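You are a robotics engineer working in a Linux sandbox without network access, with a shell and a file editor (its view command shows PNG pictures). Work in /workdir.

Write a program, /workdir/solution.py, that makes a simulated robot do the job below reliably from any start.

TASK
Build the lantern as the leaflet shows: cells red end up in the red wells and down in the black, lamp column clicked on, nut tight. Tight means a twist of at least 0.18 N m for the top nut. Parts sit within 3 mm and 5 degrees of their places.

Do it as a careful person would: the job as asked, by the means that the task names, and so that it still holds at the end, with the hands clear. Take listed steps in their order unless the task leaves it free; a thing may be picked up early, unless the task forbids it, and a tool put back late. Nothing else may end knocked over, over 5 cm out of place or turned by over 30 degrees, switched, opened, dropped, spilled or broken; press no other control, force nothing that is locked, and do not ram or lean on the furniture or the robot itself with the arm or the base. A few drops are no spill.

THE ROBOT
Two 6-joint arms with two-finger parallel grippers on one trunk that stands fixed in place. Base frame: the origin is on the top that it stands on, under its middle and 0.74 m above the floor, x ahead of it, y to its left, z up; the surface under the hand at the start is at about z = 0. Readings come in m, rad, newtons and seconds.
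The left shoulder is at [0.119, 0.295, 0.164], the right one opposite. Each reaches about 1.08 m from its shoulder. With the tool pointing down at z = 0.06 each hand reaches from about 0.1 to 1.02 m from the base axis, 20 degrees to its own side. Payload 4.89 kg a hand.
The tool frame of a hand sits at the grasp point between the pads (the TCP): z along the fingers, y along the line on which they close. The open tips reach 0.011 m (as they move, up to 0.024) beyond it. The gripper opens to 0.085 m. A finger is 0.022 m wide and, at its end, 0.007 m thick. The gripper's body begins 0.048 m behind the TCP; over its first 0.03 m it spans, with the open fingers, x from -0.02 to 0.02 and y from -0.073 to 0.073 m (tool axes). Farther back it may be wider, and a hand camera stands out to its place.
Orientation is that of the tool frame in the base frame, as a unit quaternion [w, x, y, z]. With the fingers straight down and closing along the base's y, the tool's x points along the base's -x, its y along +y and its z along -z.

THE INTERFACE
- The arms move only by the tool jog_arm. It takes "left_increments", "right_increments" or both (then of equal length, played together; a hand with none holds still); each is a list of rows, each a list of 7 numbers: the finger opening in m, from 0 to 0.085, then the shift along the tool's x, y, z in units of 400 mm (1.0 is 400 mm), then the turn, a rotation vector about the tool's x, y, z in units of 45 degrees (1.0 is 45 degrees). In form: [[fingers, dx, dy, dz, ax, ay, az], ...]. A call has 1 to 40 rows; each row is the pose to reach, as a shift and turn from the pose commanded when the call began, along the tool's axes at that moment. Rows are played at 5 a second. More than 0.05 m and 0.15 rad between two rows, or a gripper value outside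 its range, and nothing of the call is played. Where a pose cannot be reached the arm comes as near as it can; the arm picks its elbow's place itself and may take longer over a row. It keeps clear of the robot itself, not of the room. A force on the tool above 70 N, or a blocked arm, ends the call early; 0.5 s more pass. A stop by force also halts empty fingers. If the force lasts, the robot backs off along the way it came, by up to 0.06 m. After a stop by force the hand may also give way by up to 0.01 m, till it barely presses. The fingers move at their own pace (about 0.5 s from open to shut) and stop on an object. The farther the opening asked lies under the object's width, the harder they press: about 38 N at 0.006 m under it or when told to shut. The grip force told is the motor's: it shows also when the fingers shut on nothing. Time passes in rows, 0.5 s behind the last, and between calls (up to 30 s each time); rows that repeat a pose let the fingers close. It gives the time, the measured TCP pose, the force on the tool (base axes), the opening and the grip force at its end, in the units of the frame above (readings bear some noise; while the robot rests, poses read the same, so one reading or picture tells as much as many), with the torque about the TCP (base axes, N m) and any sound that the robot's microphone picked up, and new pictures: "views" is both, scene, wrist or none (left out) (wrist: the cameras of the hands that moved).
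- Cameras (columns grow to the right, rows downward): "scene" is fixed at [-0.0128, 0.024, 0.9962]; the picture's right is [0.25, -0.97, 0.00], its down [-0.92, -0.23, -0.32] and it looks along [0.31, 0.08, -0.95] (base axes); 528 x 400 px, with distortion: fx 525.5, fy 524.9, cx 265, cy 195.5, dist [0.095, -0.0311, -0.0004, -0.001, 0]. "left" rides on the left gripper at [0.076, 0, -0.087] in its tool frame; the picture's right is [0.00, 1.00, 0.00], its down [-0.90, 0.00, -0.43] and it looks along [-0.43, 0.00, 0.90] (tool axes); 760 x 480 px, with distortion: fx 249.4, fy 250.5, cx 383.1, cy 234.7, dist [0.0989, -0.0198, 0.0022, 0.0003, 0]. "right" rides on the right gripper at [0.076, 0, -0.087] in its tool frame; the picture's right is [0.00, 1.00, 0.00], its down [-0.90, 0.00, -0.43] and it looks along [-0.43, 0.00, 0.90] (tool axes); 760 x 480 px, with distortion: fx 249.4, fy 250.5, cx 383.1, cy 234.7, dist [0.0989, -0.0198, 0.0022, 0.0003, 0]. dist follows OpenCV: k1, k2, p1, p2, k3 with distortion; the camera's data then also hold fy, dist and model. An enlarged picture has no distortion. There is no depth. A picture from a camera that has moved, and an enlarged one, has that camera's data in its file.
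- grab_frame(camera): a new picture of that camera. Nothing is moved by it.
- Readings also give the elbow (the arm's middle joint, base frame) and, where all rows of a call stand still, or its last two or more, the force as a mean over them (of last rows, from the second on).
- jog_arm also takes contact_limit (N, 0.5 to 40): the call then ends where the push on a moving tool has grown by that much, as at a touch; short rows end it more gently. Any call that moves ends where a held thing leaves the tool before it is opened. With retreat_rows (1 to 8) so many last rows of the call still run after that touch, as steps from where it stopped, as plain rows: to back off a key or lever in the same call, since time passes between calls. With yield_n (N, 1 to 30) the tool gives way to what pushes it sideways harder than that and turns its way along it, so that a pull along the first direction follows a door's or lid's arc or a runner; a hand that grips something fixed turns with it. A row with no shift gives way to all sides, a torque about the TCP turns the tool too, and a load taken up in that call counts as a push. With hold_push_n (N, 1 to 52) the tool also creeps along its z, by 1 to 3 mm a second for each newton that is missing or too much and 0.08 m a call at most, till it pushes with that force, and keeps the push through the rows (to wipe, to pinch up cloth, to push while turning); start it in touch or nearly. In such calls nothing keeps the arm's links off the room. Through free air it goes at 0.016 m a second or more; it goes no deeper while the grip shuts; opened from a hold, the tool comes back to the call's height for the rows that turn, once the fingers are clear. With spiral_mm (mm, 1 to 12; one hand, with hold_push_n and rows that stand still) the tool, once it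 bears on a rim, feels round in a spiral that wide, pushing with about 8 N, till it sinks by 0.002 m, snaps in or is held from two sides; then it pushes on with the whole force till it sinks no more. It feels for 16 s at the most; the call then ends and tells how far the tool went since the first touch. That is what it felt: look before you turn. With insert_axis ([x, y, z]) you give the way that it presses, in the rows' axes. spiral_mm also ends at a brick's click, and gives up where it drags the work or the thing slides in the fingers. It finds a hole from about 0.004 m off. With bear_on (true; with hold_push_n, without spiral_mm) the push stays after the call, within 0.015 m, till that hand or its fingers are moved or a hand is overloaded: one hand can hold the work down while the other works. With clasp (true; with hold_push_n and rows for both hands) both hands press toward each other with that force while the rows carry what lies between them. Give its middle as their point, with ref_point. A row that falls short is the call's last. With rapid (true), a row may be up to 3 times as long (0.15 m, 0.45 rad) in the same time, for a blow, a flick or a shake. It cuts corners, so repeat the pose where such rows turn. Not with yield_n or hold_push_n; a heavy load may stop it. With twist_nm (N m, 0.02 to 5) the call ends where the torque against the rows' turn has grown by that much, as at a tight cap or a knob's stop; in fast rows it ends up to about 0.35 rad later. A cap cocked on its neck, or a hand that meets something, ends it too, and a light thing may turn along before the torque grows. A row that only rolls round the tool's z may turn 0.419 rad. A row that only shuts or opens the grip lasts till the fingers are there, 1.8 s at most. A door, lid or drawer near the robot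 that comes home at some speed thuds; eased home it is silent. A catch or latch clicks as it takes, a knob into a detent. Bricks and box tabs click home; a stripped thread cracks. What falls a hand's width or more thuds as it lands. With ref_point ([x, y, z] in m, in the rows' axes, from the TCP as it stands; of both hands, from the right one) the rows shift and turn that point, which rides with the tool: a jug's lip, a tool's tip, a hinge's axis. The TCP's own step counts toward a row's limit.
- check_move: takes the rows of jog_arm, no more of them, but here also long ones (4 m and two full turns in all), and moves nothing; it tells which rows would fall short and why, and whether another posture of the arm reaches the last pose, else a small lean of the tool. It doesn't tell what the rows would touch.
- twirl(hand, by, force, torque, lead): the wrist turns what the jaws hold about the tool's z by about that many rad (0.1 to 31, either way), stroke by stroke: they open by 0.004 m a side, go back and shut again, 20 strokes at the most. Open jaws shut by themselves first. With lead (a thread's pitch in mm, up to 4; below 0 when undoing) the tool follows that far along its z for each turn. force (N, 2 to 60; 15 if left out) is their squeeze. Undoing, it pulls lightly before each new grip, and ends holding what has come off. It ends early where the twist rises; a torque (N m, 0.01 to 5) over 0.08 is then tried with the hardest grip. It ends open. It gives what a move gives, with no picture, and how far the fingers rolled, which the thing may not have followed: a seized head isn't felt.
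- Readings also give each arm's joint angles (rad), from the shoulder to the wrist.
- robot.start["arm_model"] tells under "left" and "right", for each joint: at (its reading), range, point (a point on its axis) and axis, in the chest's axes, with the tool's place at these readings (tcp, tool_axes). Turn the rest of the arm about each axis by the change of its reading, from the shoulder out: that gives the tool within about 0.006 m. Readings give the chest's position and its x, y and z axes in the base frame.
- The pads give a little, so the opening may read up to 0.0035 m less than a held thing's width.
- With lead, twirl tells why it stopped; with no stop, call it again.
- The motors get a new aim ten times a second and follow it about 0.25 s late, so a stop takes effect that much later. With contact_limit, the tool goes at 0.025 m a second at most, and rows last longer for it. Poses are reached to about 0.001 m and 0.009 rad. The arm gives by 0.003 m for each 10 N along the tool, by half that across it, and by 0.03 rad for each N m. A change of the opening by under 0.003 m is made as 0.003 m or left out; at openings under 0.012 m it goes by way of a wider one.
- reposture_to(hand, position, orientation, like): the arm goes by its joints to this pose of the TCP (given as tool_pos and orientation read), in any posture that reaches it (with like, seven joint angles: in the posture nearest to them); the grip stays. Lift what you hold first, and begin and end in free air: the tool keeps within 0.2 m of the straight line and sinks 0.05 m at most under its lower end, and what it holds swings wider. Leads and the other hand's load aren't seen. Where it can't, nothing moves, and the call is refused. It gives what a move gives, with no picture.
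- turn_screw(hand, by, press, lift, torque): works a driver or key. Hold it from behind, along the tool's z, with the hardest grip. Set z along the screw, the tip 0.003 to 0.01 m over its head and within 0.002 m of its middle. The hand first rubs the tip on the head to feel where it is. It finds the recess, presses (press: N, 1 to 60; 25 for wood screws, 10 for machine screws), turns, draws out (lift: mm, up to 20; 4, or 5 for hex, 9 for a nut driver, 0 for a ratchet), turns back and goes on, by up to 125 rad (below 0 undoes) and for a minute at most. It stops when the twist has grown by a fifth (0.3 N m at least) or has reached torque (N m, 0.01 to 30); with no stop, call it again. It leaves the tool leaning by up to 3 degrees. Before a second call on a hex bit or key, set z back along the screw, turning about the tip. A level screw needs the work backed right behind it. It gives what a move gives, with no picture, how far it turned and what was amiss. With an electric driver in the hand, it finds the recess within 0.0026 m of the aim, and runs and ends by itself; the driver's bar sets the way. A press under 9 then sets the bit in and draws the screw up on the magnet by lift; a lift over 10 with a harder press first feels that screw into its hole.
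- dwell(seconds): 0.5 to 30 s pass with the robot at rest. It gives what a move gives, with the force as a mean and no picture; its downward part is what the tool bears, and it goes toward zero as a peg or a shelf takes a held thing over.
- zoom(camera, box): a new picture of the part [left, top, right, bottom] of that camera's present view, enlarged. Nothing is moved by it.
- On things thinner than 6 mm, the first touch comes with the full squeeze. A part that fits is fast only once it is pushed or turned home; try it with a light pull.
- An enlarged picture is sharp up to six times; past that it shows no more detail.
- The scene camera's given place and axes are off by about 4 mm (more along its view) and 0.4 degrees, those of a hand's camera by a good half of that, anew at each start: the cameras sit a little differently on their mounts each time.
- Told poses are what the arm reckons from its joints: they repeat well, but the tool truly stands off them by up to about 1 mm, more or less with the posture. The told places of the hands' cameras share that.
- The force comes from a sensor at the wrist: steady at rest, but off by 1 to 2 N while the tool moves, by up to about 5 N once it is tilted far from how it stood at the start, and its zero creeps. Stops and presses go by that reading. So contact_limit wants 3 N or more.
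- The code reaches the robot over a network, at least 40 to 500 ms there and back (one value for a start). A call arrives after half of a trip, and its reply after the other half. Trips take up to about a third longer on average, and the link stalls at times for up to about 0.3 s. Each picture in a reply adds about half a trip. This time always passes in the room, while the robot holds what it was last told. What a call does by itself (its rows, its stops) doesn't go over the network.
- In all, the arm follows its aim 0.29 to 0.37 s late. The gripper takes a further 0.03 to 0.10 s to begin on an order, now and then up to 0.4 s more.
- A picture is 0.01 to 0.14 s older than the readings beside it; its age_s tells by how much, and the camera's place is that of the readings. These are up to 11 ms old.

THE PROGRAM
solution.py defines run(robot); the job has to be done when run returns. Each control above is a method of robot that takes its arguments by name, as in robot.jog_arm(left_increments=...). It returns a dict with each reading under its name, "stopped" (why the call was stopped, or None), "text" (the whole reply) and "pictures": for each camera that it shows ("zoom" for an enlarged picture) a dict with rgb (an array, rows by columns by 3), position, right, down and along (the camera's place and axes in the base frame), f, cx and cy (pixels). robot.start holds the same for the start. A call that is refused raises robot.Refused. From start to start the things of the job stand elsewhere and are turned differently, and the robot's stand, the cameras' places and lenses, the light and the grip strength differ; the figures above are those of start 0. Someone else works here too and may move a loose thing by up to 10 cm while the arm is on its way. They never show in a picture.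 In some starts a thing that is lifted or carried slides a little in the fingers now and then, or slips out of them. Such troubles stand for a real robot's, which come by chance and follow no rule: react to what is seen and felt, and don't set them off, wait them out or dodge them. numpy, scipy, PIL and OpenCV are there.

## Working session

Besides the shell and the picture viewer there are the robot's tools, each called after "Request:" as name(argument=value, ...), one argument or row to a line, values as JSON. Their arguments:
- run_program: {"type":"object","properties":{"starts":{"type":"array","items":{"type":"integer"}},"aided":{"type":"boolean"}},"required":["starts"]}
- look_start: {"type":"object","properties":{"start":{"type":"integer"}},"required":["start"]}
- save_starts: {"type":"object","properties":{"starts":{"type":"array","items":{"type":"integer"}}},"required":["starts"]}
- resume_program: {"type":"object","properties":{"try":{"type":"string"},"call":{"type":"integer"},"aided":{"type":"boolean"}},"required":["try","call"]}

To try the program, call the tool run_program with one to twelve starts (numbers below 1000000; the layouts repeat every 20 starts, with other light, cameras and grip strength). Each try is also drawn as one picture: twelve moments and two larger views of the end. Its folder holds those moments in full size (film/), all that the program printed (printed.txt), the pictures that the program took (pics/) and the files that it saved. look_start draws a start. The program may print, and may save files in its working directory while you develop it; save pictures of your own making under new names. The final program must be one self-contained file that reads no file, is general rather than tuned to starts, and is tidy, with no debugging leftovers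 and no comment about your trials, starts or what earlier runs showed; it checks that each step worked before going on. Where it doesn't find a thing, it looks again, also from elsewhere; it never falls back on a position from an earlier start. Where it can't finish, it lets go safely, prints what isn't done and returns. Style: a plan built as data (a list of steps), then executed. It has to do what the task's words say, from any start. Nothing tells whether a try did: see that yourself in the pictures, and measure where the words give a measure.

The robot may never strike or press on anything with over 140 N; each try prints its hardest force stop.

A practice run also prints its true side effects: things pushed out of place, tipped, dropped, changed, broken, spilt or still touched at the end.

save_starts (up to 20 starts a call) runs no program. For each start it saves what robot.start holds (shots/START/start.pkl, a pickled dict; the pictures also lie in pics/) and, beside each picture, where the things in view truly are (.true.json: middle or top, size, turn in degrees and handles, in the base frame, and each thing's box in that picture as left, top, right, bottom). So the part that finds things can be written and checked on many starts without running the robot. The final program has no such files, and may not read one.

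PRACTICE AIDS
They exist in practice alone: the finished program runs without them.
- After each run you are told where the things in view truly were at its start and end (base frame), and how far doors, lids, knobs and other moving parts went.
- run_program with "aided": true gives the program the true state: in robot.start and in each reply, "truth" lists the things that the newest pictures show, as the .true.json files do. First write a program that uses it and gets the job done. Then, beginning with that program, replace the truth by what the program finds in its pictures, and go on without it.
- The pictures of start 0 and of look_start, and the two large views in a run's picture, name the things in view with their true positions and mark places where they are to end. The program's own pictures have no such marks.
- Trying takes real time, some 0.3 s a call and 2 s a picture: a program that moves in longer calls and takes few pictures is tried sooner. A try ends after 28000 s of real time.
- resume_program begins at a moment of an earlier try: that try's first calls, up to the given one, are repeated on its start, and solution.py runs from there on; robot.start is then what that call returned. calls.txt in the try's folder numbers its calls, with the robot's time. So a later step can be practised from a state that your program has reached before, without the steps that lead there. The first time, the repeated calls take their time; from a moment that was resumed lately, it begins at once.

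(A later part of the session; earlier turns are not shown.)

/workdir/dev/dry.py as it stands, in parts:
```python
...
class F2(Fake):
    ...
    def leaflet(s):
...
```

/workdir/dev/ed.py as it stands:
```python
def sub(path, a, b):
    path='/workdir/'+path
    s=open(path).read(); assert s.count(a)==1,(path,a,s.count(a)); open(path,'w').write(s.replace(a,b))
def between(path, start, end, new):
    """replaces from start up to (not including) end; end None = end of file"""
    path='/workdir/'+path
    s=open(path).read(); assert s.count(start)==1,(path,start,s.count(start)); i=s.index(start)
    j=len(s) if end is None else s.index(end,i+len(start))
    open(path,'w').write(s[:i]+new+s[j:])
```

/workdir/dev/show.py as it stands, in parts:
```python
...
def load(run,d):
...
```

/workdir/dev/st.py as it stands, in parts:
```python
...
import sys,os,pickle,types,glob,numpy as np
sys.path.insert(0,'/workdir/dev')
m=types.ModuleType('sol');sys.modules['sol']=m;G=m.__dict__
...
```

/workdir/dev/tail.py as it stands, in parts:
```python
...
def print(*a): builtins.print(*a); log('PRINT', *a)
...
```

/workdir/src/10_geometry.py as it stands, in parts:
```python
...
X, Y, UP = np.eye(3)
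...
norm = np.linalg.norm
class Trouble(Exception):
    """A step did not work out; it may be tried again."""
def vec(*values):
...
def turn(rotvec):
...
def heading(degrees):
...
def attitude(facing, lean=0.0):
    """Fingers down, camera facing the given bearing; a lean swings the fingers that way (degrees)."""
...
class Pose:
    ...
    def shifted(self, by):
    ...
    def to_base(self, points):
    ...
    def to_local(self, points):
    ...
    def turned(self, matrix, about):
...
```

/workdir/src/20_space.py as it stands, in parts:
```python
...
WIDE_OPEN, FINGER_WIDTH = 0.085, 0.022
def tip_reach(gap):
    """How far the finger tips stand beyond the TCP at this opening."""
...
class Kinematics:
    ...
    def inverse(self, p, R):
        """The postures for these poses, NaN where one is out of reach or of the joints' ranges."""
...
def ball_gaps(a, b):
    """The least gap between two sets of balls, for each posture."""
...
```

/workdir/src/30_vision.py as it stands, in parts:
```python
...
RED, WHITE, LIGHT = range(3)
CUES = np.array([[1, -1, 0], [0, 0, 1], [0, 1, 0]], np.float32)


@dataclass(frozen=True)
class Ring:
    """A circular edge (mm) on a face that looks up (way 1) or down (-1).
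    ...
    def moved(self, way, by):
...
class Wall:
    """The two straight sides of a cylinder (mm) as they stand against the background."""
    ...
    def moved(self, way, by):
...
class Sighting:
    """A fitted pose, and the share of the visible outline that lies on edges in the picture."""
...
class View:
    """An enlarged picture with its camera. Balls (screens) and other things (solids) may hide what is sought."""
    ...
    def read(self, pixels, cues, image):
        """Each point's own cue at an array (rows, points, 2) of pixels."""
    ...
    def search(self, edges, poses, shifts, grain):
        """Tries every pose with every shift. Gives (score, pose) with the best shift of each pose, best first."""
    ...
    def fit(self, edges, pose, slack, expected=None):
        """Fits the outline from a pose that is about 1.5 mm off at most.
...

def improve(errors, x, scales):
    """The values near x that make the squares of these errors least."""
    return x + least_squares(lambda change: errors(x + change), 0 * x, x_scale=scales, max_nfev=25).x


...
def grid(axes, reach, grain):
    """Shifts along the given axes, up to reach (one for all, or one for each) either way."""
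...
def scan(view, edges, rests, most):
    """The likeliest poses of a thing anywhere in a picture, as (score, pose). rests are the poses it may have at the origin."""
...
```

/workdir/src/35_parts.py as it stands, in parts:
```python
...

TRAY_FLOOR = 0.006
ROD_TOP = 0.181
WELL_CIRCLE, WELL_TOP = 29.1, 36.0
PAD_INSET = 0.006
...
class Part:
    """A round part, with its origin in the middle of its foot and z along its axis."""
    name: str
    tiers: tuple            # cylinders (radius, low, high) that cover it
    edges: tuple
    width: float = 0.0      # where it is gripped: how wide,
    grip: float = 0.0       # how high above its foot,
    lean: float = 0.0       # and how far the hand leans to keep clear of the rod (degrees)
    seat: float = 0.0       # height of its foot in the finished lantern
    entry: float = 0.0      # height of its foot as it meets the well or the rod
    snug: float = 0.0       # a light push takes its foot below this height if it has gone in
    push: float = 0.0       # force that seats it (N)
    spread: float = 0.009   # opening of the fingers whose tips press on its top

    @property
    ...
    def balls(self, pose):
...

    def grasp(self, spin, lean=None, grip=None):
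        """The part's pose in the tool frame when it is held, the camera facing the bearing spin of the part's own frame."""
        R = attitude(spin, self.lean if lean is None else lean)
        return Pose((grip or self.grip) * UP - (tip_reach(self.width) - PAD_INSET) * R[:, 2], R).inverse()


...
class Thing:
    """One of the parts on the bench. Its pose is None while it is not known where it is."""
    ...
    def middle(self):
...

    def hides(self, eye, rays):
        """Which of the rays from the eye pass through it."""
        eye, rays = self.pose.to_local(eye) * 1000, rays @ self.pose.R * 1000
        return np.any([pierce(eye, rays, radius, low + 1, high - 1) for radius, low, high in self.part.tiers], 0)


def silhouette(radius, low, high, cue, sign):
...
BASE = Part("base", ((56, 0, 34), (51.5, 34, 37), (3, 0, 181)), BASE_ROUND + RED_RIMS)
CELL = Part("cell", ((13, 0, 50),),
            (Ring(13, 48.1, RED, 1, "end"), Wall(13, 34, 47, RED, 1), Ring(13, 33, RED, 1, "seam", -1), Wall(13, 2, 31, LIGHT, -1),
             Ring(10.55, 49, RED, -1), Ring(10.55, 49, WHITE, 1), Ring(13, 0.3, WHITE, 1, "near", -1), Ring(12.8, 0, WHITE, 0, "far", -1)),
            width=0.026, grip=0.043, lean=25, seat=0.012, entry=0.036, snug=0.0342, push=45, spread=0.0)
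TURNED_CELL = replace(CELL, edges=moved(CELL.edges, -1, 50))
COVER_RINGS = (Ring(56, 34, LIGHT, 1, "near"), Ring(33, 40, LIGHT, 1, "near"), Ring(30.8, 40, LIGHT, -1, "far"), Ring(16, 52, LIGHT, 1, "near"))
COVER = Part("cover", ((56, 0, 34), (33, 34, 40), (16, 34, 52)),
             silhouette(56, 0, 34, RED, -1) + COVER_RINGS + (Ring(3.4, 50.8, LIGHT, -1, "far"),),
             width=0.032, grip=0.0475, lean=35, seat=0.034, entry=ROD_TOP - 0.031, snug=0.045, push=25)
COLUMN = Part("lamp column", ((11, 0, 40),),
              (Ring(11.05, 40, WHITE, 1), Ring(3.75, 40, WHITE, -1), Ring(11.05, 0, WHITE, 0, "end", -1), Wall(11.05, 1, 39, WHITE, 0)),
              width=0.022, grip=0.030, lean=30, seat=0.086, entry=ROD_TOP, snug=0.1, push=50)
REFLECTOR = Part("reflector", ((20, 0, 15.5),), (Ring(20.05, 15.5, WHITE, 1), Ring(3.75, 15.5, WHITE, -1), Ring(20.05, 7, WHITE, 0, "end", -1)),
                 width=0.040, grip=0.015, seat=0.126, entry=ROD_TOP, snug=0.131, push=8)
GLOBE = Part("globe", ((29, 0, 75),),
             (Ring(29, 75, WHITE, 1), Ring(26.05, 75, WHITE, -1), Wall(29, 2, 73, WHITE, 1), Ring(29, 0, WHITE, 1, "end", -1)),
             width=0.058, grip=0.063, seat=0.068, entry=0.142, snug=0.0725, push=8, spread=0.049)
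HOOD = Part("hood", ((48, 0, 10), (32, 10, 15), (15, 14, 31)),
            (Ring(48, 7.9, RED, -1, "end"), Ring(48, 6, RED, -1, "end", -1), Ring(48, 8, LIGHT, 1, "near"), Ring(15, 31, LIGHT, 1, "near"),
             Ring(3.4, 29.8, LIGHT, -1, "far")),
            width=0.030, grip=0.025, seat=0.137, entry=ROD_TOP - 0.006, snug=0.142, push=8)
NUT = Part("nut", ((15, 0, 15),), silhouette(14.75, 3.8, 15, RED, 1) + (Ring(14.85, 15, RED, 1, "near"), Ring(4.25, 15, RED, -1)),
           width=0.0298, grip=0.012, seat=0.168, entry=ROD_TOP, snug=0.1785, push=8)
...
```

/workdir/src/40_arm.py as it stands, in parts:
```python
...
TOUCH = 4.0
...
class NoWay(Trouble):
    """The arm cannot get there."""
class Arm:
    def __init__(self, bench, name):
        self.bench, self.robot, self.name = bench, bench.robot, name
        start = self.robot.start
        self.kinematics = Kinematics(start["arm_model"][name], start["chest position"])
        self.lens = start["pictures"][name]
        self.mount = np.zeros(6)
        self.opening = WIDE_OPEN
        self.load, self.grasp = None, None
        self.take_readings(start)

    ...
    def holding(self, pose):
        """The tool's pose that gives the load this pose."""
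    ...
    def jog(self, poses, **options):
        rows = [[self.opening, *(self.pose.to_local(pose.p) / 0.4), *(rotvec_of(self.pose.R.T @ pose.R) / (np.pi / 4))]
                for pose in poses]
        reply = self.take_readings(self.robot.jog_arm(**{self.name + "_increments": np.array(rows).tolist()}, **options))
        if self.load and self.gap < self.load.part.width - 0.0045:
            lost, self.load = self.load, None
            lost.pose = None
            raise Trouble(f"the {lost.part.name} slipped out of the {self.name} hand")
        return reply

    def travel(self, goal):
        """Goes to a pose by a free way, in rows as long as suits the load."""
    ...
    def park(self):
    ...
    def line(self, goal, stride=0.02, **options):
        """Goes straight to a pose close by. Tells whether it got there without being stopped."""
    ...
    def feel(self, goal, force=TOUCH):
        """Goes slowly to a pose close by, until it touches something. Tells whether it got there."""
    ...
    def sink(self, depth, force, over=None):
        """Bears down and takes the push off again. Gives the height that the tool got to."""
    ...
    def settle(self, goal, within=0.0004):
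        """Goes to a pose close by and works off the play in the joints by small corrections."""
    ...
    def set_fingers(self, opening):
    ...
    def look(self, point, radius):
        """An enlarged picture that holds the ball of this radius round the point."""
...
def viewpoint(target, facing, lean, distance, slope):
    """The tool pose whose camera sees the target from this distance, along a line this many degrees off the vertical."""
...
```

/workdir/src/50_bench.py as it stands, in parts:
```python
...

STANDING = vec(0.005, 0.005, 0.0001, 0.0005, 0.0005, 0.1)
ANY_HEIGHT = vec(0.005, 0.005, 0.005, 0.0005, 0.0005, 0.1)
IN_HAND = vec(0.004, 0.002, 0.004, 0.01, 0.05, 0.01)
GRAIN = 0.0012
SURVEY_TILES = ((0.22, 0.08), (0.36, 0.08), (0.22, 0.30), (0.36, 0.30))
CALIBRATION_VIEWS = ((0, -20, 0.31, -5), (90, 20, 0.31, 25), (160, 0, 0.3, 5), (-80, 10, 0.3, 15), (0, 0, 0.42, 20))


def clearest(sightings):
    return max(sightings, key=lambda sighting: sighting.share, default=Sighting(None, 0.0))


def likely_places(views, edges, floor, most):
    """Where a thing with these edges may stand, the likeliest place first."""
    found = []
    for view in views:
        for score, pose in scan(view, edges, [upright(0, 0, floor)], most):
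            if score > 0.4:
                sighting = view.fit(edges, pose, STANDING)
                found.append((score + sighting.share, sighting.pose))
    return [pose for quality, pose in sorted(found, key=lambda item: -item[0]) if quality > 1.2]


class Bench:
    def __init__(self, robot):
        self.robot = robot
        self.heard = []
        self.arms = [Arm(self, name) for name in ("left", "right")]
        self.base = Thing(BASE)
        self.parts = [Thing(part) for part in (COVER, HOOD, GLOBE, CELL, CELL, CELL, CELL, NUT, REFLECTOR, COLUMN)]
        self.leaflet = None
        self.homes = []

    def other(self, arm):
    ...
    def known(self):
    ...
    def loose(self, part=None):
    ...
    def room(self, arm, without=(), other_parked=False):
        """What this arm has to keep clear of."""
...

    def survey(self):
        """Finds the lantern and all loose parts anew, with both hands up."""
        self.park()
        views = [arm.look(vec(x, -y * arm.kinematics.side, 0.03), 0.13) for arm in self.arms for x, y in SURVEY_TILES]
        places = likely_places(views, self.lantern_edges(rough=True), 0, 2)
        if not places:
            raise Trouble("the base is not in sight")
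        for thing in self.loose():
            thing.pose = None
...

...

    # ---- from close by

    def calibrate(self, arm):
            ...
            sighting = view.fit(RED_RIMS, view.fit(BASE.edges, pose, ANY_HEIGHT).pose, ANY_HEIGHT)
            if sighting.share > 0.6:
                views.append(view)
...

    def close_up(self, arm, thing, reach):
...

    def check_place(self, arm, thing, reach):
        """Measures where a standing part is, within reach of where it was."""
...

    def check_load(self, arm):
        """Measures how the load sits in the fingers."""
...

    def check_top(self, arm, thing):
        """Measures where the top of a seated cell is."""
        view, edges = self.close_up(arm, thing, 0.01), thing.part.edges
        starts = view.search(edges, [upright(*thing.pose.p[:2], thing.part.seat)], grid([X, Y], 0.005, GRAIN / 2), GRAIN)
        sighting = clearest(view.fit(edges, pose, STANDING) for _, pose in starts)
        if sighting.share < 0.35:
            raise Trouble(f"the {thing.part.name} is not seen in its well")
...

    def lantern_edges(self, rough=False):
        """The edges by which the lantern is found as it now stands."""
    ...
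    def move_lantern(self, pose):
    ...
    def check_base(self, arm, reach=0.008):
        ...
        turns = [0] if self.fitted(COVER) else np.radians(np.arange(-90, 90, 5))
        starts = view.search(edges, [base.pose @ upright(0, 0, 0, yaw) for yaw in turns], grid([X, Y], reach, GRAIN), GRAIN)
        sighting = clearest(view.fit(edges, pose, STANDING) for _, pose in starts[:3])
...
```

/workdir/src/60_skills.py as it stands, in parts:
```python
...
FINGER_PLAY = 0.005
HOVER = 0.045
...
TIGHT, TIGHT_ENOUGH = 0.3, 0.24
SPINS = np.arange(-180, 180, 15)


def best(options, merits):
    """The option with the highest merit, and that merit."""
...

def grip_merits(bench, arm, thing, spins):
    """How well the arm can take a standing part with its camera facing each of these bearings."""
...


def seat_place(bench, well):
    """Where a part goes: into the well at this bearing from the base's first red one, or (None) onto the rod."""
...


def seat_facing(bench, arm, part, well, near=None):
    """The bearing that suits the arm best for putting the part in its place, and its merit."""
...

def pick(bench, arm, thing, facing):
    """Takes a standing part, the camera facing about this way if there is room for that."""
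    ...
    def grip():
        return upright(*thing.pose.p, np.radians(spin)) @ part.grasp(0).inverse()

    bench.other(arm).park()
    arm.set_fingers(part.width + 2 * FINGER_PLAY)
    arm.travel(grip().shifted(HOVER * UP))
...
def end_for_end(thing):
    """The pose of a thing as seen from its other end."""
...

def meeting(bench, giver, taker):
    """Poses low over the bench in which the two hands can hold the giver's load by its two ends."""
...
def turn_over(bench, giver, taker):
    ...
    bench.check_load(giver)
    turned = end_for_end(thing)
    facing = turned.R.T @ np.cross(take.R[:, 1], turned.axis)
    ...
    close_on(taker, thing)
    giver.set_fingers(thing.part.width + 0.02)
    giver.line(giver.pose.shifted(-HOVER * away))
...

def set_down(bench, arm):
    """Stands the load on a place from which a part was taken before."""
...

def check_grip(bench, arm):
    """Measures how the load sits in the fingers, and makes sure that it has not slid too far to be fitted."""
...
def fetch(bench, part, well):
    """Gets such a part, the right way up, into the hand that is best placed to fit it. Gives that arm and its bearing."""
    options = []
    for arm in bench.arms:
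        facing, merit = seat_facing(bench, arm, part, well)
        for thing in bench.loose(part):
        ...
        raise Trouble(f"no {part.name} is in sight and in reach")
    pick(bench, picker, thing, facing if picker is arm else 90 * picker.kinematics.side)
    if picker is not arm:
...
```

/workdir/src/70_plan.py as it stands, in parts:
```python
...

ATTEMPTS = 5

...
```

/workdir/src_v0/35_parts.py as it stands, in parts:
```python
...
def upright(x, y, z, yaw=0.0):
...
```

View /workdir/m.png

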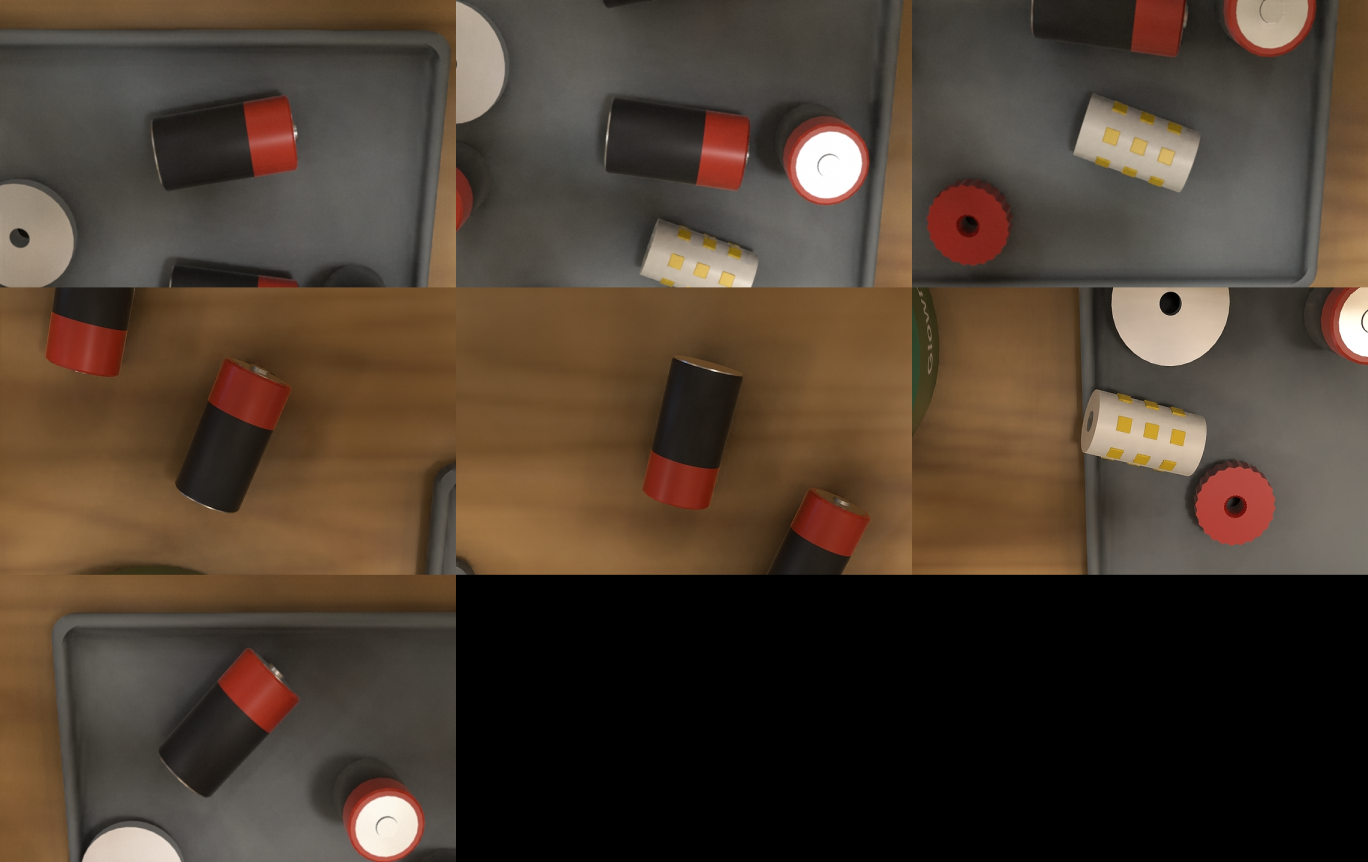

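```bash
cd /workdir; grep -B5 "slipped out" runs/024_start35/log.txt | grep -E "#|trouble" | cut -c1-170; cd dev && cat > /tmp/e4.py <<'E'
import sys; sys.path.insert(0,'/workdir/dev')
from ed import *
V,P,A,B,S,L='src/30_vision.py','src/35_parts.py','src/40_arm.py','src/50_bench.py','src/60_skills.py','src/70_plan.py'
sub(P,'''    edges: tuple
''','''    edges: tuple
    side_edges: tuple = ()  # its edges when it lies on its side, if it can
''')
sub(P,'''    def grasp(self, spin, lean=None, grip=None):
        """The part's pose in the tool frame when it is held, the camera facing the bearing spin of the part's own frame."""
        R = attitude(spin, self.lean if lean is None else lean)
        return Pose((grip or self.grip) * UP - (tip_reach(self.width) - PAD_INSET) * R[:, 2], R).inverse()
''','''    def grasp(self, spin):
        """The part's pose in the tool frame when it is held, the camera facing the bearing spin of the part's own frame."""
        R = attitude(spin, self.lean)
        return Pose(self.grip * UP - (tip_reach(self.width) - PAD_INSET) * R[:, 2], R).inverse()

    def lying(self, bearing):
        """Its pose as it lies in a tray, with its middle over the origin, its top towards the bearing and its x downward."""
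        axis = heading(bearing)
        return Pose((TRAY_FLOOR + self.radius) * UP - self.height / 2 * axis, np.stack([-UP, np.cross(UP, axis), axis], 1))
''')
sub(P,'''    def hides(self''','''    def lies(self):
        return abs(self.pose.axis[2]) < 0.7

    def edges(self):
        return self.part.side_edges if self.lies() else self.part.edges

    def gap_to(self, other):
        return ball_gaps(self.part.balls(self.pose)[None], other.part.balls(other.pose)[None])[0]

    def swap_ends(self):
        """Takes its top for its foot. A cell is then a turned one, or the reverse; the other parts that can lie are alike at both ends."""
        self.pose = self.pose @ Pose(self.part.height * UP, turn(np.pi * X))
        self.part = {CELL: TURNED_CELL, TURNED_CELL: CELL}.get(self.part, self.part)

    def hides(self''')
sub(P,'''            width=0.026, grip=0.043''','''            (Ring(13, 48.1, RED, 1, "end"), Wall(13, 34, 47, RED, 1), Ring(13, 33, RED, 1, "seam", -1), Wall(13, 2, 31, LIGHT, -1),
             Ring(13, 0.6, LIGHT, -1, "end", -1)),
            width=0.026, grip=0.043''')
sub(P,'edges=moved(CELL.edges, -1, 50))','edges=moved(CELL.edges, -1, 50), side_edges=moved(CELL.side_edges, -1, 50))')
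sub(P,'''              width=0.022, grip=0.030''','''              silhouette(11.05, 0, 40, WHITE, 1), width=0.022, grip=0.030''')
sub(P,'''             width=0.058, grip=0.063''','''             silhouette(29, 0, 75, WHITE, 1), width=0.058, grip=0.063''')
sub(V,'''

def improve(''','''
    def locate(self, edges, poses, shifts, slack):
        """The clearest fit from the likeliest of these poses and shifts."""
        return clearest(self.fit(edges, pose, slack) for _, pose in self.search(edges, poses, shifts, GRAIN)[:3])


def clearest(sightings):
    return max(sightings, key=lambda sighting: sighting.share, default=Sighting(None, 0.0))


def improve(''')
sub(V,'CUES = np.array([[1, -1, 0], [0, 0, 1], [0, 1, 0]], np.float32)\n','CUES = np.array([[1, -1, 0], [0, 0, 1], [0, 1, 0]], np.float32)\nGRAIN = 0.0012\n')
sub(B,'GRAIN = 0.0012\n','')
between(B,'def clearest','def likely_places','')
E
python3 /tmp/e4.py; cat > /workdir/dev/c8.py <<'E'
import sys,time; sys.path.insert(0,'/workdir/dev')
from st import *
globals().update({k:v for k,v in G.items() if not k.startswith('__')})
for run in sorted(glob.glob('/workdir/runs/024_*')):
    D=pickle.load(open(run+'/drops.pkl','rb'));T=D['truth']
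    views=[View(s['pic'],s['mount'],s['screens']) for s in D['shots'] if s['tag']=='tile']
    for part in (CELL,COLUMN,GLOBE):
        for kind,edges,rests in (('stand',part.edges,[upright(0,0,TRAY_FLOOR)]),('flip',TURNED_CELL.edges,[upright(0,0,TRAY_FLOOR)]),('lie',part.side_edges,[part.lying(b) for b in range(0,360 if part is CELL else 180,15)])):
            if kind=='flip' and part is not CELL: continue
            t0=time.time();out=[]
            for i,v in enumerate(views):
                for score,pose in scan(v,edges,rests,4):
                    if score<0.35: continue
                    if kind=='lie':
                        mid=pose.to_base(part.height/2*UP)
                        s=v.locate(edges,[pose.turned(turn(UP*np.radians(a)),mid) for a in range(-9,10,3)],grid([X,Y],0.004,GRAIN),vec(.004,.005,.005,.05,.01,.01))
                    else: s=v.fit(edges,pose,STANDING)
                    if s.pose is None: continue
                    mid=s.pose.to_base(part.height/2*UP)
                    t=min(T,key=lambda t:norm(np.array(t['centre'][:2])-mid[:2]))
                    out.append((score+s.share,f"{score:.2f}+{s.share:.2f} v{i} {t['name'][-4:]}t{t['tilt']} {norm(np.array(t['centre'][:2])-mid[:2])*1000:.0f}"))
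            print(run[-7:],part.name,kind,f'{time.time()-t0:.0f}s',' | '.join(o for _,o in sorted(out,reverse=True)[:11]),flush=True)
E
cd /workdir; python3 dev/c8.py
```

```text
      #135 t276 jog_arm l x3  p[ 411.3 -230.5   69.3] F[ 0.   0.7 -1. ] T[-11.   0.   0.] gap29.6/36.6  
      #136 t277 jog_arm l x2  p[ 411.2 -230.5  101.2] F[ 0.1  0.  -0.1] T[-1.  0.  0.] gap0.0/29.7 stopped in row 2 (left hand): the held thing left the tool 
trouble the hood slipped out of the left hand
      #150 t306 jog_arm l x3  p[ 285.2 -315.4  101.8] F[ 0.   0.7 -0.5] T[-11.  -1.   0.] gap57.5/36.7  
      #151 t308 jog_arm l x8  p[ 292.5 -284.4  275.5] F[-0.2  0.3  0.3] T[-6. -4.  0.] gap0.0/27.7 stopped in row 8 (left hand): the held thing left the tool {'heard': 't
trouble the globe slipped out of the left handTraceback (most recent call last):
  File "/workdir/dev/c8.py", line 22, in <module>
    print(run[-7:],part.name,kind,f'{time.time()-t0:.0f}s',' | '.join(o for _,o in sorted(out,reverse=True)[:11]),flush=True)
    ~~~~~^^^^^^^^^^^^^^^^^^^^^^^^^^^^^^^^^^^^^^^^^^^^^^^^^^^^^^^^^^^^^^^^^^^^^^^^^^^^^^^^^^^^^^^^^^^^^^^^^^^^^^^^^^^^^^^^^^^^
TypeError: print() got an unexpected keyword argument 'flush'
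```

```bash
cd /workdir; sed -i "s/if not k.startswith('__')}/if not k.startswith('__') and k!='print'}/" dev/c8.py; python3 dev/c8.py
```

```text
start33 cell stand 2s 0.85+0.96 v1 cellt0 0 | 0.85+0.96 v3 cellt0 0 | 0.86+0.95 v1 cellt0 0 | 0.84+0.94 v3 cellt0 0 | 0.84+0.92 v2 cellt0 0 | 0.83+0.89 v0 cellt0 0 | 0.70+0.95 v2 cellt0 0 | 0.69+0.95 v0 cellt0 0 | 0.62+0.98 v4 cellt0 0 | 0.53+0.96 v5 cellt0 0
start33 cell flip 1s 0.38+0.51 v5 cellt0 23 | 0.44+0.35 v3 cellt0 7 | 0.47+0.32 v1 cellt0 7 | 0.37+0.40 v3 cellt0 9 | 0.43+0.32 v0 cellt0 7 | 0.39+0.36 v0 cellt0 9 | 0.43+0.31 v2 cellt0 7 | 0.36+0.37 v1 cellt0 9 | 0.39+0.31 v2 cellt0 9
start33 cell lie 35s 0.66+0.95 v0 cellt90 0 | 0.68+0.93 v2 cellt90 0 | 0.70+0.88 v2 cellt90 1 | 0.69+0.88 v0 cellt90 1 | 0.64+0.93 v3 cellt90 0 | 0.66+0.90 v1 cellt90 0 | 0.68+0.82 v1 cellt90 1 | 0.66+0.80 v3 cellt90 1 | 0.47+0.51 v1 cellt90 32 | 0.44+0.52 v0 cellt0 17 | 0.38+0.58 v7 baset0 88
start33 lamp column stand 2s 0.60+0.57 v0 cellt0 1 | 0.60+0.54 v3 cellt0 1 | 0.55+0.52 v2 cellt0 1 | 0.48+0.58 v3 cellt0 2 | 0.51+0.54 v1 cellt0 1 | 0.51+0.54 v1 cellt0 2 | 0.57+0.46 v2 lumnt90 11 | 0.56+0.40 v0 lumnt90 11 | 0.35+0.55 v0 cellt0 2 | 0.43+0.43 v4 conet0 11 | 0.54+0.26 v3 lumnt90 11
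start33 lamp column lie 16s 0.69+0.98 v2 lumnt90 3 | 0.69+0.98 v0 lumnt90 3 | 0.57+0.79 v1 lumnt90 1 | 0.54+0.75 v3 lumnt90 1 | 0.57+0.53 v4 baset0 17 | 0.51+0.59 v1 lumnt90 164 | 0.47+0.60 v3 lumnt90 165 | 0.55+0.50 v5 conet0 3 | 0.39+0.65 v6 baset0 19 | 0.48+0.52 v5  nutt0 41 | 0.57+0.36 v4 baset0 37
start33 globe stand 1s 0.72+0.98 v7 lobet0 1 | 0.71+0.98 v6 lobet0 1 | 0.49+0.98 v4 lobet0 1
start33 globe lie 13s 0.52+0.87 v3 lumnt90 155 | 0.52+0.87 v1 lumnt90 155 | 0.50+0.83 v1 baset0 175 | 0.51+0.80 v1  nutt0 152 | 0.46+0.79 v3  nutt0 124 | 0.46+0.79 v3  nutt0 124 | 0.46+0.78 v3  nutt0 140 | 0.52+0.68 v1 baset0 177 | 0.47+0.61 v5 conet0 22 | 0.44+0.51 v2 cellt90 47 | 0.43+0.49 v5 cellt0 15
start34 cell stand 2s 0.83+0.97 v3 cellt0 1 | 0.84+0.96 v3 cellt0 1 | 0.82+0.95 v2 cellt0 1 | 0.81+0.96 v2 cellt0 1 | 0.52+0.67 v0 cellt0 1 | 0.47+0.35 v0 cellt0 1
start34 cell flip 2s 0.45+0.49 v3 baset0 30 | 0.46+0.46 v2 baset0 30 | 0.43+0.47 v0 baset0 29 | 0.45+0.45 v0 baset0 30 | 0.45+0.41 v2 cellt0 10 | 0.43+0.42 v2 baset0 29 | 0.42+0.41 v3 baset0 29 | 0.46+0.36 v5 baset0 24 | 0.41+0.40 v1 baset0 29 | 0.42+0.36 v1 baset0 30 | 0.44+0.34 v3 cellt0 11
start34 cell lie 33s 0.79+0.92 v0 cellt90 1 | 0.69+0.97 v2 cellt90 1 | 0.80+0.86 v2 cellt90 1 | 0.68+0.88 v0 cellt90 1 | 0.68+0.72 v4 cellt90 4 | 0.52+0.53 v2 cellt90 30 | 0.50+0.51 v0 cellt90 30 | 0.46+0.53 v2 cellt90 32 | 0.48+0.50 v4 baset0 56 | 0.46+0.53 v0 cellt90 32 | 0.44+0.55 v4 baset0 35
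start34 lamp column stand 2s 0.63+0.61 v3 cellt0 3 | 0.62+0.54 v2 cellt0 3 | 0.52+0.53 v3 cellt0 2 | 0.45+0.44 v2 cellt0 2 | 0.52+0.33 v1 lumnt77 12 | 0.51+0.33 v0 lumnt77 11 | 0.53+0.30 v2 lumnt77 11 | 0.53+0.29 v3 lumnt77 10 | 0.44+0.38 v0 conet0 5 | 0.47+0.34 v2 lumnt77 10 | 0.52+0.28 v3 lumnt77 11
start34 lamp column lie 15s 0.70+0.63 v3 lumnt77 1 | 0.69+0.63 v1 lumnt77 1 | 0.67+0.57 v2 lumnt77 1 | 0.49+0.73 v6 lobet0 434 | 0.66+0.56 v0 lumnt77 1 | 0.53+0.65 v0 lumnt77 14 | 0.54+0.64 v2 lumnt77 14 | 0.44+0.72 v6 lobet0 433 | 0.53+0.47 v2 cellt0 15 | 0.50+0.50 v0 lumnt77 15 | 0.45+0.53 v7 lobet0 407
start34 globe stand 1s 0.78+0.99 v6 lobet0 3 | 0.78+0.98 v4 lobet0 3 | 0.78+0.92 v5 lobet0 3 | 0.71+0.92 v7 lobet0 3 | 0.59+0.92 v0 lobet0 1
start34 globe lie 13s 0.52+0.61 v1  nutt0 18 | 0.44+0.62 v1 cellt0 53 | 0.43+0.58 v4 baset0 42 | 0.46+0.53 v1 conet0 20 | 0.49+0.46 v0 cellt0 54 | 0.39+0.54 v6 lobet0 422 | 0.47+0.45 v1 conet0 17 | 0.38+0.52 v0 conet0 49 | 0.40+0.49 v7 lobet0 394 | 0.38+0.50 v2 baset0 46 | 0.39+0.48 v2 conet0 49
start35 cell stand 2s 0.85+0.95 v3 cellt0 1 | 0.86+0.91 v1 cellt0 1 | 0.83+0.93 v3 cellt0 1 | 0.84+0.92 v1 cellt0 1 | 0.83+0.91 v1 cellt0 1 | 0.81+0.92 v0 cellt0 1 | 0.81+0.92 v2 cellt0 1 | 0.83+0.89 v3 cellt0 1 | 0.84+0.87 v0 cellt0 1 | 0.84+0.87 v2 cellt0 1 | 0.68+0.97 v2 cellt0 1
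start35 cell flip 2s 0.39+0.41 v4 baset0 28 | 0.38+0.36 v0 cellt0 9 | 0.37+0.36 v2 cellt0 10 | 0.35+0.37 v3 cellt0 10 | 0.41+0.29 v3 cellt0 8 | 0.41+0.28 v1 cellt0 8 | 0.35+0.33 v1 cellt0 10 | 0.38+0.29 v0 cellt0 8 | 0.38+0.29 v2 cellt0 7 | 0.36+0.31 v5 baset0 28 | 0.36+0.30 v4 cellt0 19
start35 cell lie 35s 0.80+0.97 v2 cellt90 2 | 0.81+0.93 v0 cellt90 2 | 0.79+0.86 v3 cellt90 2 | 0.79+0.82 v1 cellt90 2 | 0.58+0.62 v1 cellt90 30 | 0.57+0.61 v3 cellt90 30 | 0.51+0.48 v0 cellt90 30 | 0.47+0.50 v4 baset0 25 | 0.52+0.43 v4 cellt0 33 | 0.49+0.45 v2 cellt90 30 | 0.37+0.57 v6 baset0 18
start35 lamp column stand 2s 0.83+0.90 v1 lumnt0 1 | 0.83+0.89 v3 lumnt0 1 | 0.60+0.55 v0 cellt0 2 | 0.57+0.58 v1 cellt0 2 | 0.59+0.54 v2 cellt0 2 | 0.58+0.54 v1 cellt0 2 | 0.52+0.58 v3 cellt0 3 | 0.51+0.59 v1 cellt0 3 | 0.53+0.57 v3 cellt0 2 | 0.57+0.49 v3 cellt0 2 | 0.54+0.50 v2 cellt0 2
start35 lamp column lie 15s 0.49+0.74 v3  nutt0 58 | 0.47+0.53 v4 baset0 33 | 0.49+0.51 v3 cellt0 199 | 0.45+0.53 v5  nutt0 40 | 0.44+0.51 v5  nutt0 44 | 0.43+0.49 v7 hoodt0 106 | 0.49+0.42 v4 cellt0 36 | 0.44+0.47 v4 baset0 37 | 0.44+0.45 v6 baset0 13 | 0.51+0.38 v2 conet0 6 | 0.51+0.36 v0 conet0 8
start35 globe stand 1s 0.70+0.97 v6 lobet0 1 | 0.70+0.95 v7 lobet0 1 | 0.56+0.93 v4 lobet0 2 | 0.41+0.91 v5 lobet0 1
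start35 globe lie 12s 0.55+0.96 v5 hoodt0 118 | 0.54+0.95 v7 hoodt0 118 | 0.47+0.83 v1 baset0 177 | 0.47+0.83 v1 baset0 174 | 0.48+0.82 v1 baset0 179 | 0.50+0.70 v5 hoodt0 144 | 0.40+0.68 v7 hoodt0 112 | 0.43+0.57 v5  nutt0 35 | 0.40+0.48 v6 lobet0 49 | 0.35+0.49 v2 cellt0 48 | 0.35+0.48 v0 cellt0 48
```

```bash
cd /workdir/dev && cat > /tmp/e5.py <<'E'
import sys; sys.path.insert(0,'/workdir/dev')
from ed import *
V,P,A,B,S,L='src/30_vision.py','src/35_parts.py','src/40_arm.py','src/50_bench.py','src/60_skills.py','src/70_plan.py'
sub(P,'             silhouette(29, 0, 75, WHITE, 1), width=0.058','             width=0.058')
sub(P,'''    def grasp(self, spin):
        """The part's pose in the tool frame when it is held, the camera facing the bearing spin of the part's own frame."""
        R = attitude(spin, self.lean)
        return Pose(self.grip * UP - (tip_reach(self.width) - PAD_INSET) * R[:, 2], R).inverse()
''','''    def grasp(self, spin=0):
        """The part's pose in the tool frame when it is held, the camera facing the bearing spin of the part's own frame."""
        R = attitude(spin, self.lean)
        return Pose(self.grip * UP - (tip_reach(self.width) - PAD_INSET) * R[:, 2], R).inverse()

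    def slanted_grasp(self, lean):
        """The same for a grip near its top that suits it both lying and standing."""
        R = attitude(0, lean)
        corner = tip_reach(self.width) * R[:, 2] - FINGER_WIDTH / 2 * R[:, 0]
        return Pose(vec(PAD_INSET, 0, self.height - 0.012) - corner, R).inverse()

    def endwise_grasp(self, depth):
        """The same for a grip on its two ends as it lies, the finger tips this far below its axis."""
        return Pose(vec(depth - tip_reach(self.height), 0, self.height / 2), np.stack([Y, UP, X], 1)).inverse()
''')
sub(P,'''    def lies(self):''','''    def turned(self, rotvec):
        """Its pose when turned about its middle."""
        return self.pose.turned(turn(rotvec), self.middle())

    def lies(self):''')
between(P,'    def swap_ends','    def hides','''    def reversed(self):
        """The same thing with its top taken for its foot. That makes a cell a turned one; the column is alike at both ends."""
        return Thing({CELL: TURNED_CELL, TURNED_CELL: CELL}.get(self.part, self.part), self.pose @ Pose(self.part.height * UP, turn(np.pi * X)))

    def become(self, other):
        self.part, self.pose = other.part, other.pose

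''')
# --- arm
sub(A,'self.load, self.grasp = None, None','self.load, self.grasp, self.span = None, None, 0.0')
sub(A,'self.gap < self.load.part.width - 0.0045','self.gap < self.span - 0.0045')
# --- bench
between(B,'STANDING = ','class Bench','''STANDING = vec(0.005, 0.005, 0.0001, 0.0005, 0.0005, 0.1)
ANY_HEIGHT = vec(0.005, 0.005, 0.005, 0.0005, 0.0005, 0.1)
ANY_TILT = vec(0.005, 0.005, 0.005, 0.05, 0.05, 0.1)
IN_HAND = vec(0.004, 0.002, 0.004, 0.01, 0.05, 0.01)
NEAR_TILES = tuple(itertools.product((0.22, 0.36), (0.08, 0.30)))
WIDE_TILES = tuple(itertools.product((0.05, 0.3, 0.55), (-0.15, 0.2, 0.55)))
CALIBRATION_VIEWS = ((0, -20, 0.31, -5), (90, 20, 0.31, 25), (160, 0, 0.3, 5), (-80, 10, 0.3, 15), (0, 0, 0.42, 20))


def swivels(thing):
    """A lying thing's pose with slightly different bearings, or a standing thing's as it is."""
    return [thing.turned(UP * np.radians(yaw)) for yaw in (range(-12, 13, 3) if thing.lies() else [0])]


def likely_things(views, part, edges, rests, most):
    """Where a part with these edges may rest in one of these ways, the likeliest place first."""
    found = []
    for view in views:
        for score, pose in scan(view, edges, rests, most):
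            if score > 0.4:
                thing = Thing(part, pose)
                sighting = view.locate(edges, swivels(thing), grid([X, Y], 0.003, GRAIN), ANY_HEIGHT) if thing.lies() \\
                    else view.fit(edges, pose, STANDING)
                found.append((score + sighting.share, Thing(part, sighting.pose)))
    return [thing for quality, thing in sorted(found, key=lambda item: -item[0]) if quality > 1.15 + 0.05 * (not thing.lies())]


''')
sub(B,'''        self.homes = []
''','''        self.homes = []         # places from which parts were taken, with the radius that is known to fit there
        self.misses = []        # grips on whose way the fingers met something
''')
between(B,'    def survey','    # ---- from close by','''    def overviews(self):
        """Sets of pictures of the top: of its middle, then of all of it, then from other places."""
        def tiles(arm, middles):
            return [arm.look(vec(x, -y * arm.kinematics.side, 0.03), 0.13) for x, y in middles]

        yield tiles(self.arms[0], NEAR_TILES) + tiles(self.arms[1], NEAR_TILES)
        for arm in self.arms:
            yield tiles(arm, WIDE_TILES)
        for arm in self.arms:
            arm.travel(viewpoint(vec(0.3, -0.3 * arm.kinematics.side, 0), 0, -15, 0.55, -10))
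            yield tiles(arm, WIDE_TILES)
            arm.park()

    def survey(self):
        """Finds the lantern and all loose parts anew, starting with both hands up."""
        self.park()
        lanterns = []
        for views in self.overviews():
            if not lanterns:
                lanterns = likely_things(views, BASE, self.lantern_edges(rough=True), [upright(0, 0, 0)], 2)
                if not lanterns:
                    continue
                self.move_lantern(Pose(lanterns[0].pose.p, (self.base.pose or lanterns[0].pose).R))
                for thing in self.loose():
                    thing.pose = None
            for part in (COVER, HOOD, GLOBE, CELL, NUT, REFLECTOR, COLUMN, TURNED_CELL):
                self.spot(views, part, part.edges, [upright(0, 0, TRAY_FLOOR)])
            for part in (CELL, COLUMN):
                self.spot(views, part, part.side_edges, [part.lying(bearing) for bearing in range(0, 360, 15)])
            if all(thing.pose for thing in self.parts):
                return
        if not lanterns:
            raise Trouble("the base is not in sight")

    def spot(self, views, part, edges, rests):
        """Gives the parts of this kind that have no place yet the likeliest free ones in these pictures."""
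        missing = [thing for thing in self.loose(part) if not thing.pose]
        for view in views:
            view.solids = self.known()
        for found in likely_things(views, part, edges, rests, len(missing) + 2) if missing else []:
            ahead, aside, _ = self.leaflet.to_local(found.middle())
            if not missing or ahead > 0 and abs(aside) < 0.25 or any(found.gap_to(thing) < -0.008 for thing in self.known()):
                continue
            if not found.lies() or max(self.measure(arm, found, 0.006).share for arm in self.arms) > 0.65:
                missing.pop().become(found)

''')
between(B,'    def check_place','    def check_load','''    def measure(self, arm, thing, reach):
        """Looks for a loose part within reach of where it was. It may rest a little higher or lower, or aslant on something."""
        view, edges, shifts = self.close_up(arm, thing, reach), thing.edges(), grid([X, Y], reach, GRAIN)
        level = view.locate(edges, [pose.shifted(rise * UP) for pose in swivels(thing) for rise in (-0.006, 0, 0.006)], shifts, ANY_HEIGHT)
        if level.share > 0.75:
            return level
        tilts = [thing.turned(heading(bearing) * tilt) for bearing in range(0, 360, 45) for tilt in (0.1, 0.2)]
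        aslant = view.locate(edges, [pose.shifted(rise * UP) for pose in tilts for rise in (0, 0.004)], shifts, ANY_TILT)
        return aslant if aslant.share > level.share + 0.12 else level

    def check_place(self, arm, thing, reach):
        sighting = self.measure(arm, thing, reach)
        if sighting.share < 0.45:
            raise Trouble(f"the {thing.part.name} is not where it was")
        thing.pose = sighting.pose

''')
between(B,'        view, edges = self.close_up(arm, thing, 0.01), thing.part.edges','        if sighting.share < 0.35','''        seated = upright(*thing.pose.p[:2], thing.part.seat)
        sighting = self.close_up(arm, thing, 0.01).locate(thing.part.edges, [seated], grid([X, Y], 0.005, GRAIN / 2), STANDING)
''')
between(B,'        starts = view.search(edges, [base.pose @','        if sighting.share','''        sighting = view.locate(edges, [base.pose @ upright(0, 0, 0, yaw) for yaw in turns], grid([X, Y], reach, GRAIN), STANDING)
''')
# --- skills
between(S,'def grip_merits','def seat_place','''def grip_merits(bench, arm, thing, grasps, span):
    """How well the arm can take a loose thing, or put it there, in each of these grasps."""
    grips = [thing.pose @ grasp.inverse() for grasp in grasps]
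    merits = arm.merit([(grip, grip.shifted(HOVER * UP)) for grip in grips], bench.room(arm, [thing], other_parked=True), span + 2 * FINGER_PLAY)
    for miss in bench.misses:
        merits *= [0.05 if norm(grip.p - miss.p) < 0.035 and abs(grip.R[:, 1] @ miss.R[:, 1]) > 0.8 else 1 for grip in grips]
    return merits


def spin_merits(bench, arm, thing):
    """How well the arm can take a standing part in its usual grasp, for each of the spins."""
    return grip_merits(bench, arm, thing, [thing.part.grasp(spin) for spin in SPINS], thing.part.width)


''')
between(S,'def pick(','def meeting','''def take(bench, arm, thing, grasp, span):
    """Grips a loose thing from above so that it has this pose in the tool frame, and lifts it."""
    def grip():
        return thing.pose @ grasp.inverse()

    bench.other(arm).park()
    arm.set_fingers(span + 2 * FINGER_PLAY)
    arm.travel(grip().shifted(HOVER * UP))
    bench.check_place(arm, thing, 0.015)
    arm.line(grip().shifted(0.028 * UP))
    if not (arm.feel(grip()) or arm.feel(grip())):
        bench.misses.append(grip())
        raise Trouble(f"the fingers met something beside the {thing.part.name}")
    bench.check_place(arm, thing, 0.004)
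    arm.settle(grip(), 0.001)
    close_on(arm, thing, span)
    bench.homes.append((thing.pose.p, max(thing.part.radius, 0.025) if thing.pose.axis[2] > 0.999 else 0))
    arm.line(arm.pose.shifted(0.02 * UP), stride=0.007)


def pick(bench, arm, thing, facing):
    """Takes a standing part in its usual grasp, the camera facing about this way if there is room for that."""
    wishes = [1 + 0.1 * thing.pose.R @ heading(spin) @ heading(facing) for spin in SPINS]
    spin, _ = best(SPINS, spin_merits(bench, arm, thing) * wishes)
    thing.pose = thing.pose @ upright(0, 0, 0, np.radians(spin))
    take(bench, arm, thing, thing.part.grasp(), thing.part.width)


def close_on(arm, thing, span):
    """Shuts the fingers on a thing of this width that is between them."""
    arm.set_fingers(0)
    if abs(arm.gap - span + 0.001) > 0.003:
        raise Trouble(f"the fingers did not close on the {thing.part.name}")
    arm.load, arm.grasp, arm.span = thing, arm.pose.inverse() @ thing.pose, span
    arm.grasp.p[1] -= arm.pose.to_local(thing.middle())[1]


def let_go(arm):
    arm.load = None
    arm.set_fingers(arm.span + 0.007)


def free_places(bench, thing, rests):
    """The thing as it would rest in these ways on the free places from which parts were taken."""
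    places = [Thing(thing.part, rest.shifted(home - TRAY_FLOOR * UP)) for home, radius in bench.homes if radius >= thing.part.radius for rest in rests]
    return [place for place in places if all(place.gap_to(other) > 0.004 for other in bench.known() if other is not thing)]


def standing_place(bench, arm, thing, grasp):
    """The pose in which the arm can best stand a thing that it holds like this, and its merit."""
    options = []
    for place in free_places(bench, thing, [upright(0, 0, TRAY_FLOOR)]):
        turns = [upright(0, 0, 0, spin) for spin in np.radians(SPINS)]
        spun, merit = best(turns, grip_merits(bench, arm, place, [grasp @ spun.inverse() for spun in turns], thing.part.width))
        options.append((place.pose @ spun, merit))
    return max(options, key=lambda option: option[1], default=(None, 0))


def set_down(bench, arm, pose=None):
    """Puts the load down in this pose, or else upright on a free place."""
    bench.other(arm).park()
    pose = pose or standing_place(bench, arm, arm.load, arm.grasp)[0]
    if not pose:
        raise NoWay(f"there is no free place for the {arm.load.part.name}")
    arm.travel(arm.holding(pose).shifted(HOVER * UP))
    arm.sink(HOVER + 0.015, TOUCH + 1)
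    let_go(arm)
    arm.line(arm.pose.shifted(HOVER * UP))


def slanted_grip(bench, thing, standing_merits):
    """The best way to take a lying thing by one end and stand it up: its merit, the arm, the thing seen from that end, the grasp."""
    grasps = [thing.part.slanted_grasp(lean) for lean in SLANTS]
    options = []
    for arm, end in itertools.product(bench.arms, (thing, thing.reversed())):
        grasp, merit = best(grasps, grip_merits(bench, arm, end, grasps, thing.part.width) * standing_merits[arm])
        options.append((merit, arm, end, grasp))
    return max(options, key=lambda option: option[0])


def stand_up(bench, thing):
    """Stands up a part that lies on its side. If it is hemmed in, it is first moved by its ends to where there is room."""
    part = thing.part
    standing = {arm: [standing_place(bench, arm, thing, part.slanted_grasp(lean))[1] for lean in SLANTS] for arm in bench.arms}
    if slanted_grip(bench, thing, standing)[0] < 0.06:
        grasp = part.endwise_grasp(thing.middle()[2] - RIM_TOP - 0.0025)
        ways = list(itertools.product(bench.arms, (thing, thing.reversed())))
        (arm, end), merit = best(ways, [grip_merits(bench, arm, end, [grasp], part.height)[0] for arm, end in ways])
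        places = free_places(bench, thing, [part.lying(bearing) for bearing in range(0, 360, 30)])
        if merit <= 0 or not places:
            raise NoWay(f"there is no room round the fallen {part.name}")
        thing.become(end)
        take(bench, arm, thing, grasp, part.height)
        place, _ = best(places, [grip_merits(bench, arm, place, [grasp], part.height)[0] * slanted_grip(bench, place, standing)[0] for place in places])
        set_down(bench, arm, place.pose)
    _, arm, end, grasp = slanted_grip(bench, thing, standing)
    thing.become(end)
    take(bench, arm, thing, grasp, part.width)
    set_down(bench, arm)


''')
between(S,'def set_down(bench, arm):','def check_grip','')
between(S,'    turned = end_for_end(thing)','    giver.set_fingers','''    turned = thing.reversed()
    facing = turned.pose.R.T @ np.cross(take.R[:, 1], turned.pose.axis)
    turned.pose = turned.pose @ upright(0, 0, 0, np.arctan2(facing[1], facing[0]))
    take = turned.pose @ thing.part.grasp().inverse()
    taker.line(take.shifted(0.02 * away))
    if not taker.feel(take):
        raise Trouble("the hands met each other")
    taker.settle(take, 0.001)
    thing.become(turned)
    giver.load = None
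    close_on(taker, thing, thing.part.width)
''')
between(S,'    options = []\n    for arm in bench.arms:\n        facing, merit = seat_facing','    pick(bench, picker','''    things = [thing for thing in bench.loose(part) if thing.pose]
    options = []
    for arm in bench.arms:
        facing, merit = seat_facing(bench, arm, part, well)
        for thing in things:
            if not thing.lies():
                picker = arm if thing.part is part else bench.other(arm)
                mine, others = (spin_merits(bench, hand, thing).max() for hand in (picker, bench.other(picker)))
                options.append((merit * mine * (1.2 - 0.2 * others) * (1 if picker is arm else 0.5), arm, picker, thing, facing))
    merit, arm, picker, thing, facing = max(options, key=lambda option: option[0], default=(0,) * 5)
    if merit <= 0:
        fallen = next(filter(Thing.lies, things), None)
        if not fallen:
            raise Trouble(f"no {part.name} is in sight and in reach")
        stand_up(bench, fallen)
        return fetch(bench, part, well)
''')
sub(S,'''            bench.other(arm).park()
            set_down(bench, arm)''','''            set_down(bench, arm)''')
sub(S,'SPINS = np.arange(-180, 180, 15)\n','SPINS = np.arange(-180, 180, 15)\nSLANTS = (38, 45, 52)\n')
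sub(P,'TRAY_FLOOR = 0.006\n','TRAY_FLOOR, RIM_TOP = 0.006, 0.014\n')
sub(L,'ATTEMPTS = 5','ATTEMPTS = 8')
import re
s=open('/workdir/'+S).read().replace('.grasp(0)','.grasp()');open('/workdir/'+S,'w').write(s)
E
python3 /tmp/e5.py; sed -n '/^def meeting/,/^def check_grip/p' ../src/60_skills.py
```

```text
def meeting(bench, giver, taker):
    """Poses low over the bench in which the two hands can hold the giver's load by its two ends."""
    thing, part = giver.load, giver.load.part
    other_end = Pose(part.height * UP, turn(np.pi * Y))
    room = replace(bench.room(giver), balls=MAST)

    def hold(arm, grasp, pose):
        """The best grip on a part with this axis, the same grip drawn back, and their merit."""
        grips = [pose @ upright(0, 0, 0, spin) @ grasp.inverse() for spin in np.radians(SPINS[::2])]
        options = [(grip, grip.shifted(HOVER * pose.axis)) for grip in grips]
        return best(options, arm.merit(options, room, part.width + 0.02) * [0.9 + 0.1 * grip.R[2, 0] for grip in grips])

    chance, found = np.random.default_rng(0), []
    for height in np.arange(0.08, 0.4, 0.025):
        for _ in range(40):
            middle = vec(*np.clip(thing.pose.p[:2] + chance.uniform(-0.15, 0.15, 2), [0.2, -0.3], [0.45, 0.3]), height)
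            axis = unit(-giver.kinematics.side * Y + chance.uniform(-1, 1, 3) * [1, 0, 0.6])
            pose = Pose(middle - part.height / 2 * axis, turn_between(UP, axis))
            (give, first), (take, second) = hold(giver, giver.grasp, pose), hold(taker, part.grasp(), pose @ other_end)
            if first * second > 0:
                bodies = [np.array([arm.body(q) for q in arm.solve(poses)]) for arm, poses in ((giver, give), (taker, take[::-1]))]
                merit = first * second * np.clip(ball_gaps(*bodies).min() / 0.01 - 1, 0, 1)
                if merit > 0:
                    found.append((merit - 2 * height, merit, give[0], take[0]))
        if any(merit > 0.7 for _, merit, *_ in found):
            break
    if not found:
        raise NoWay("the hands find no place to meet")
    return max(found, key=lambda item: item[0])[2:]


def turn_over(bench, giver, taker):
    """Passes a cell end to end from one hand to the other."""
    thing = giver.load
    give, take = meeting(bench, giver, taker)
    giver.travel(give)
    away = -thing.pose.axis
    taker.set_fingers(thing.part.width + 0.02)
    taker.travel(take.shifted(HOVER * away))
    bench.check_load(giver)
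    turned = thing.reversed()
    facing = turned.pose.R.T @ np.cross(take.R[:, 1], turned.pose.axis)
    turned.pose = turned.pose @ upright(0, 0, 0, np.arctan2(facing[1], facing[0]))
    take = turned.pose @ thing.part.grasp().inverse()
    taker.line(take.shifted(0.02 * away))
    if not taker.feel(take):
        raise Trouble("the hands met each other")
    taker.settle(take, 0.001)
    thing.become(turned)
    giver.load = None
    close_on(taker, thing, thing.part.width)
    giver.set_fingers(thing.part.width + 0.02)
    giver.line(giver.pose.shifted(-HOVER * away))
    giver.park()


def check_grip(bench, arm):
```

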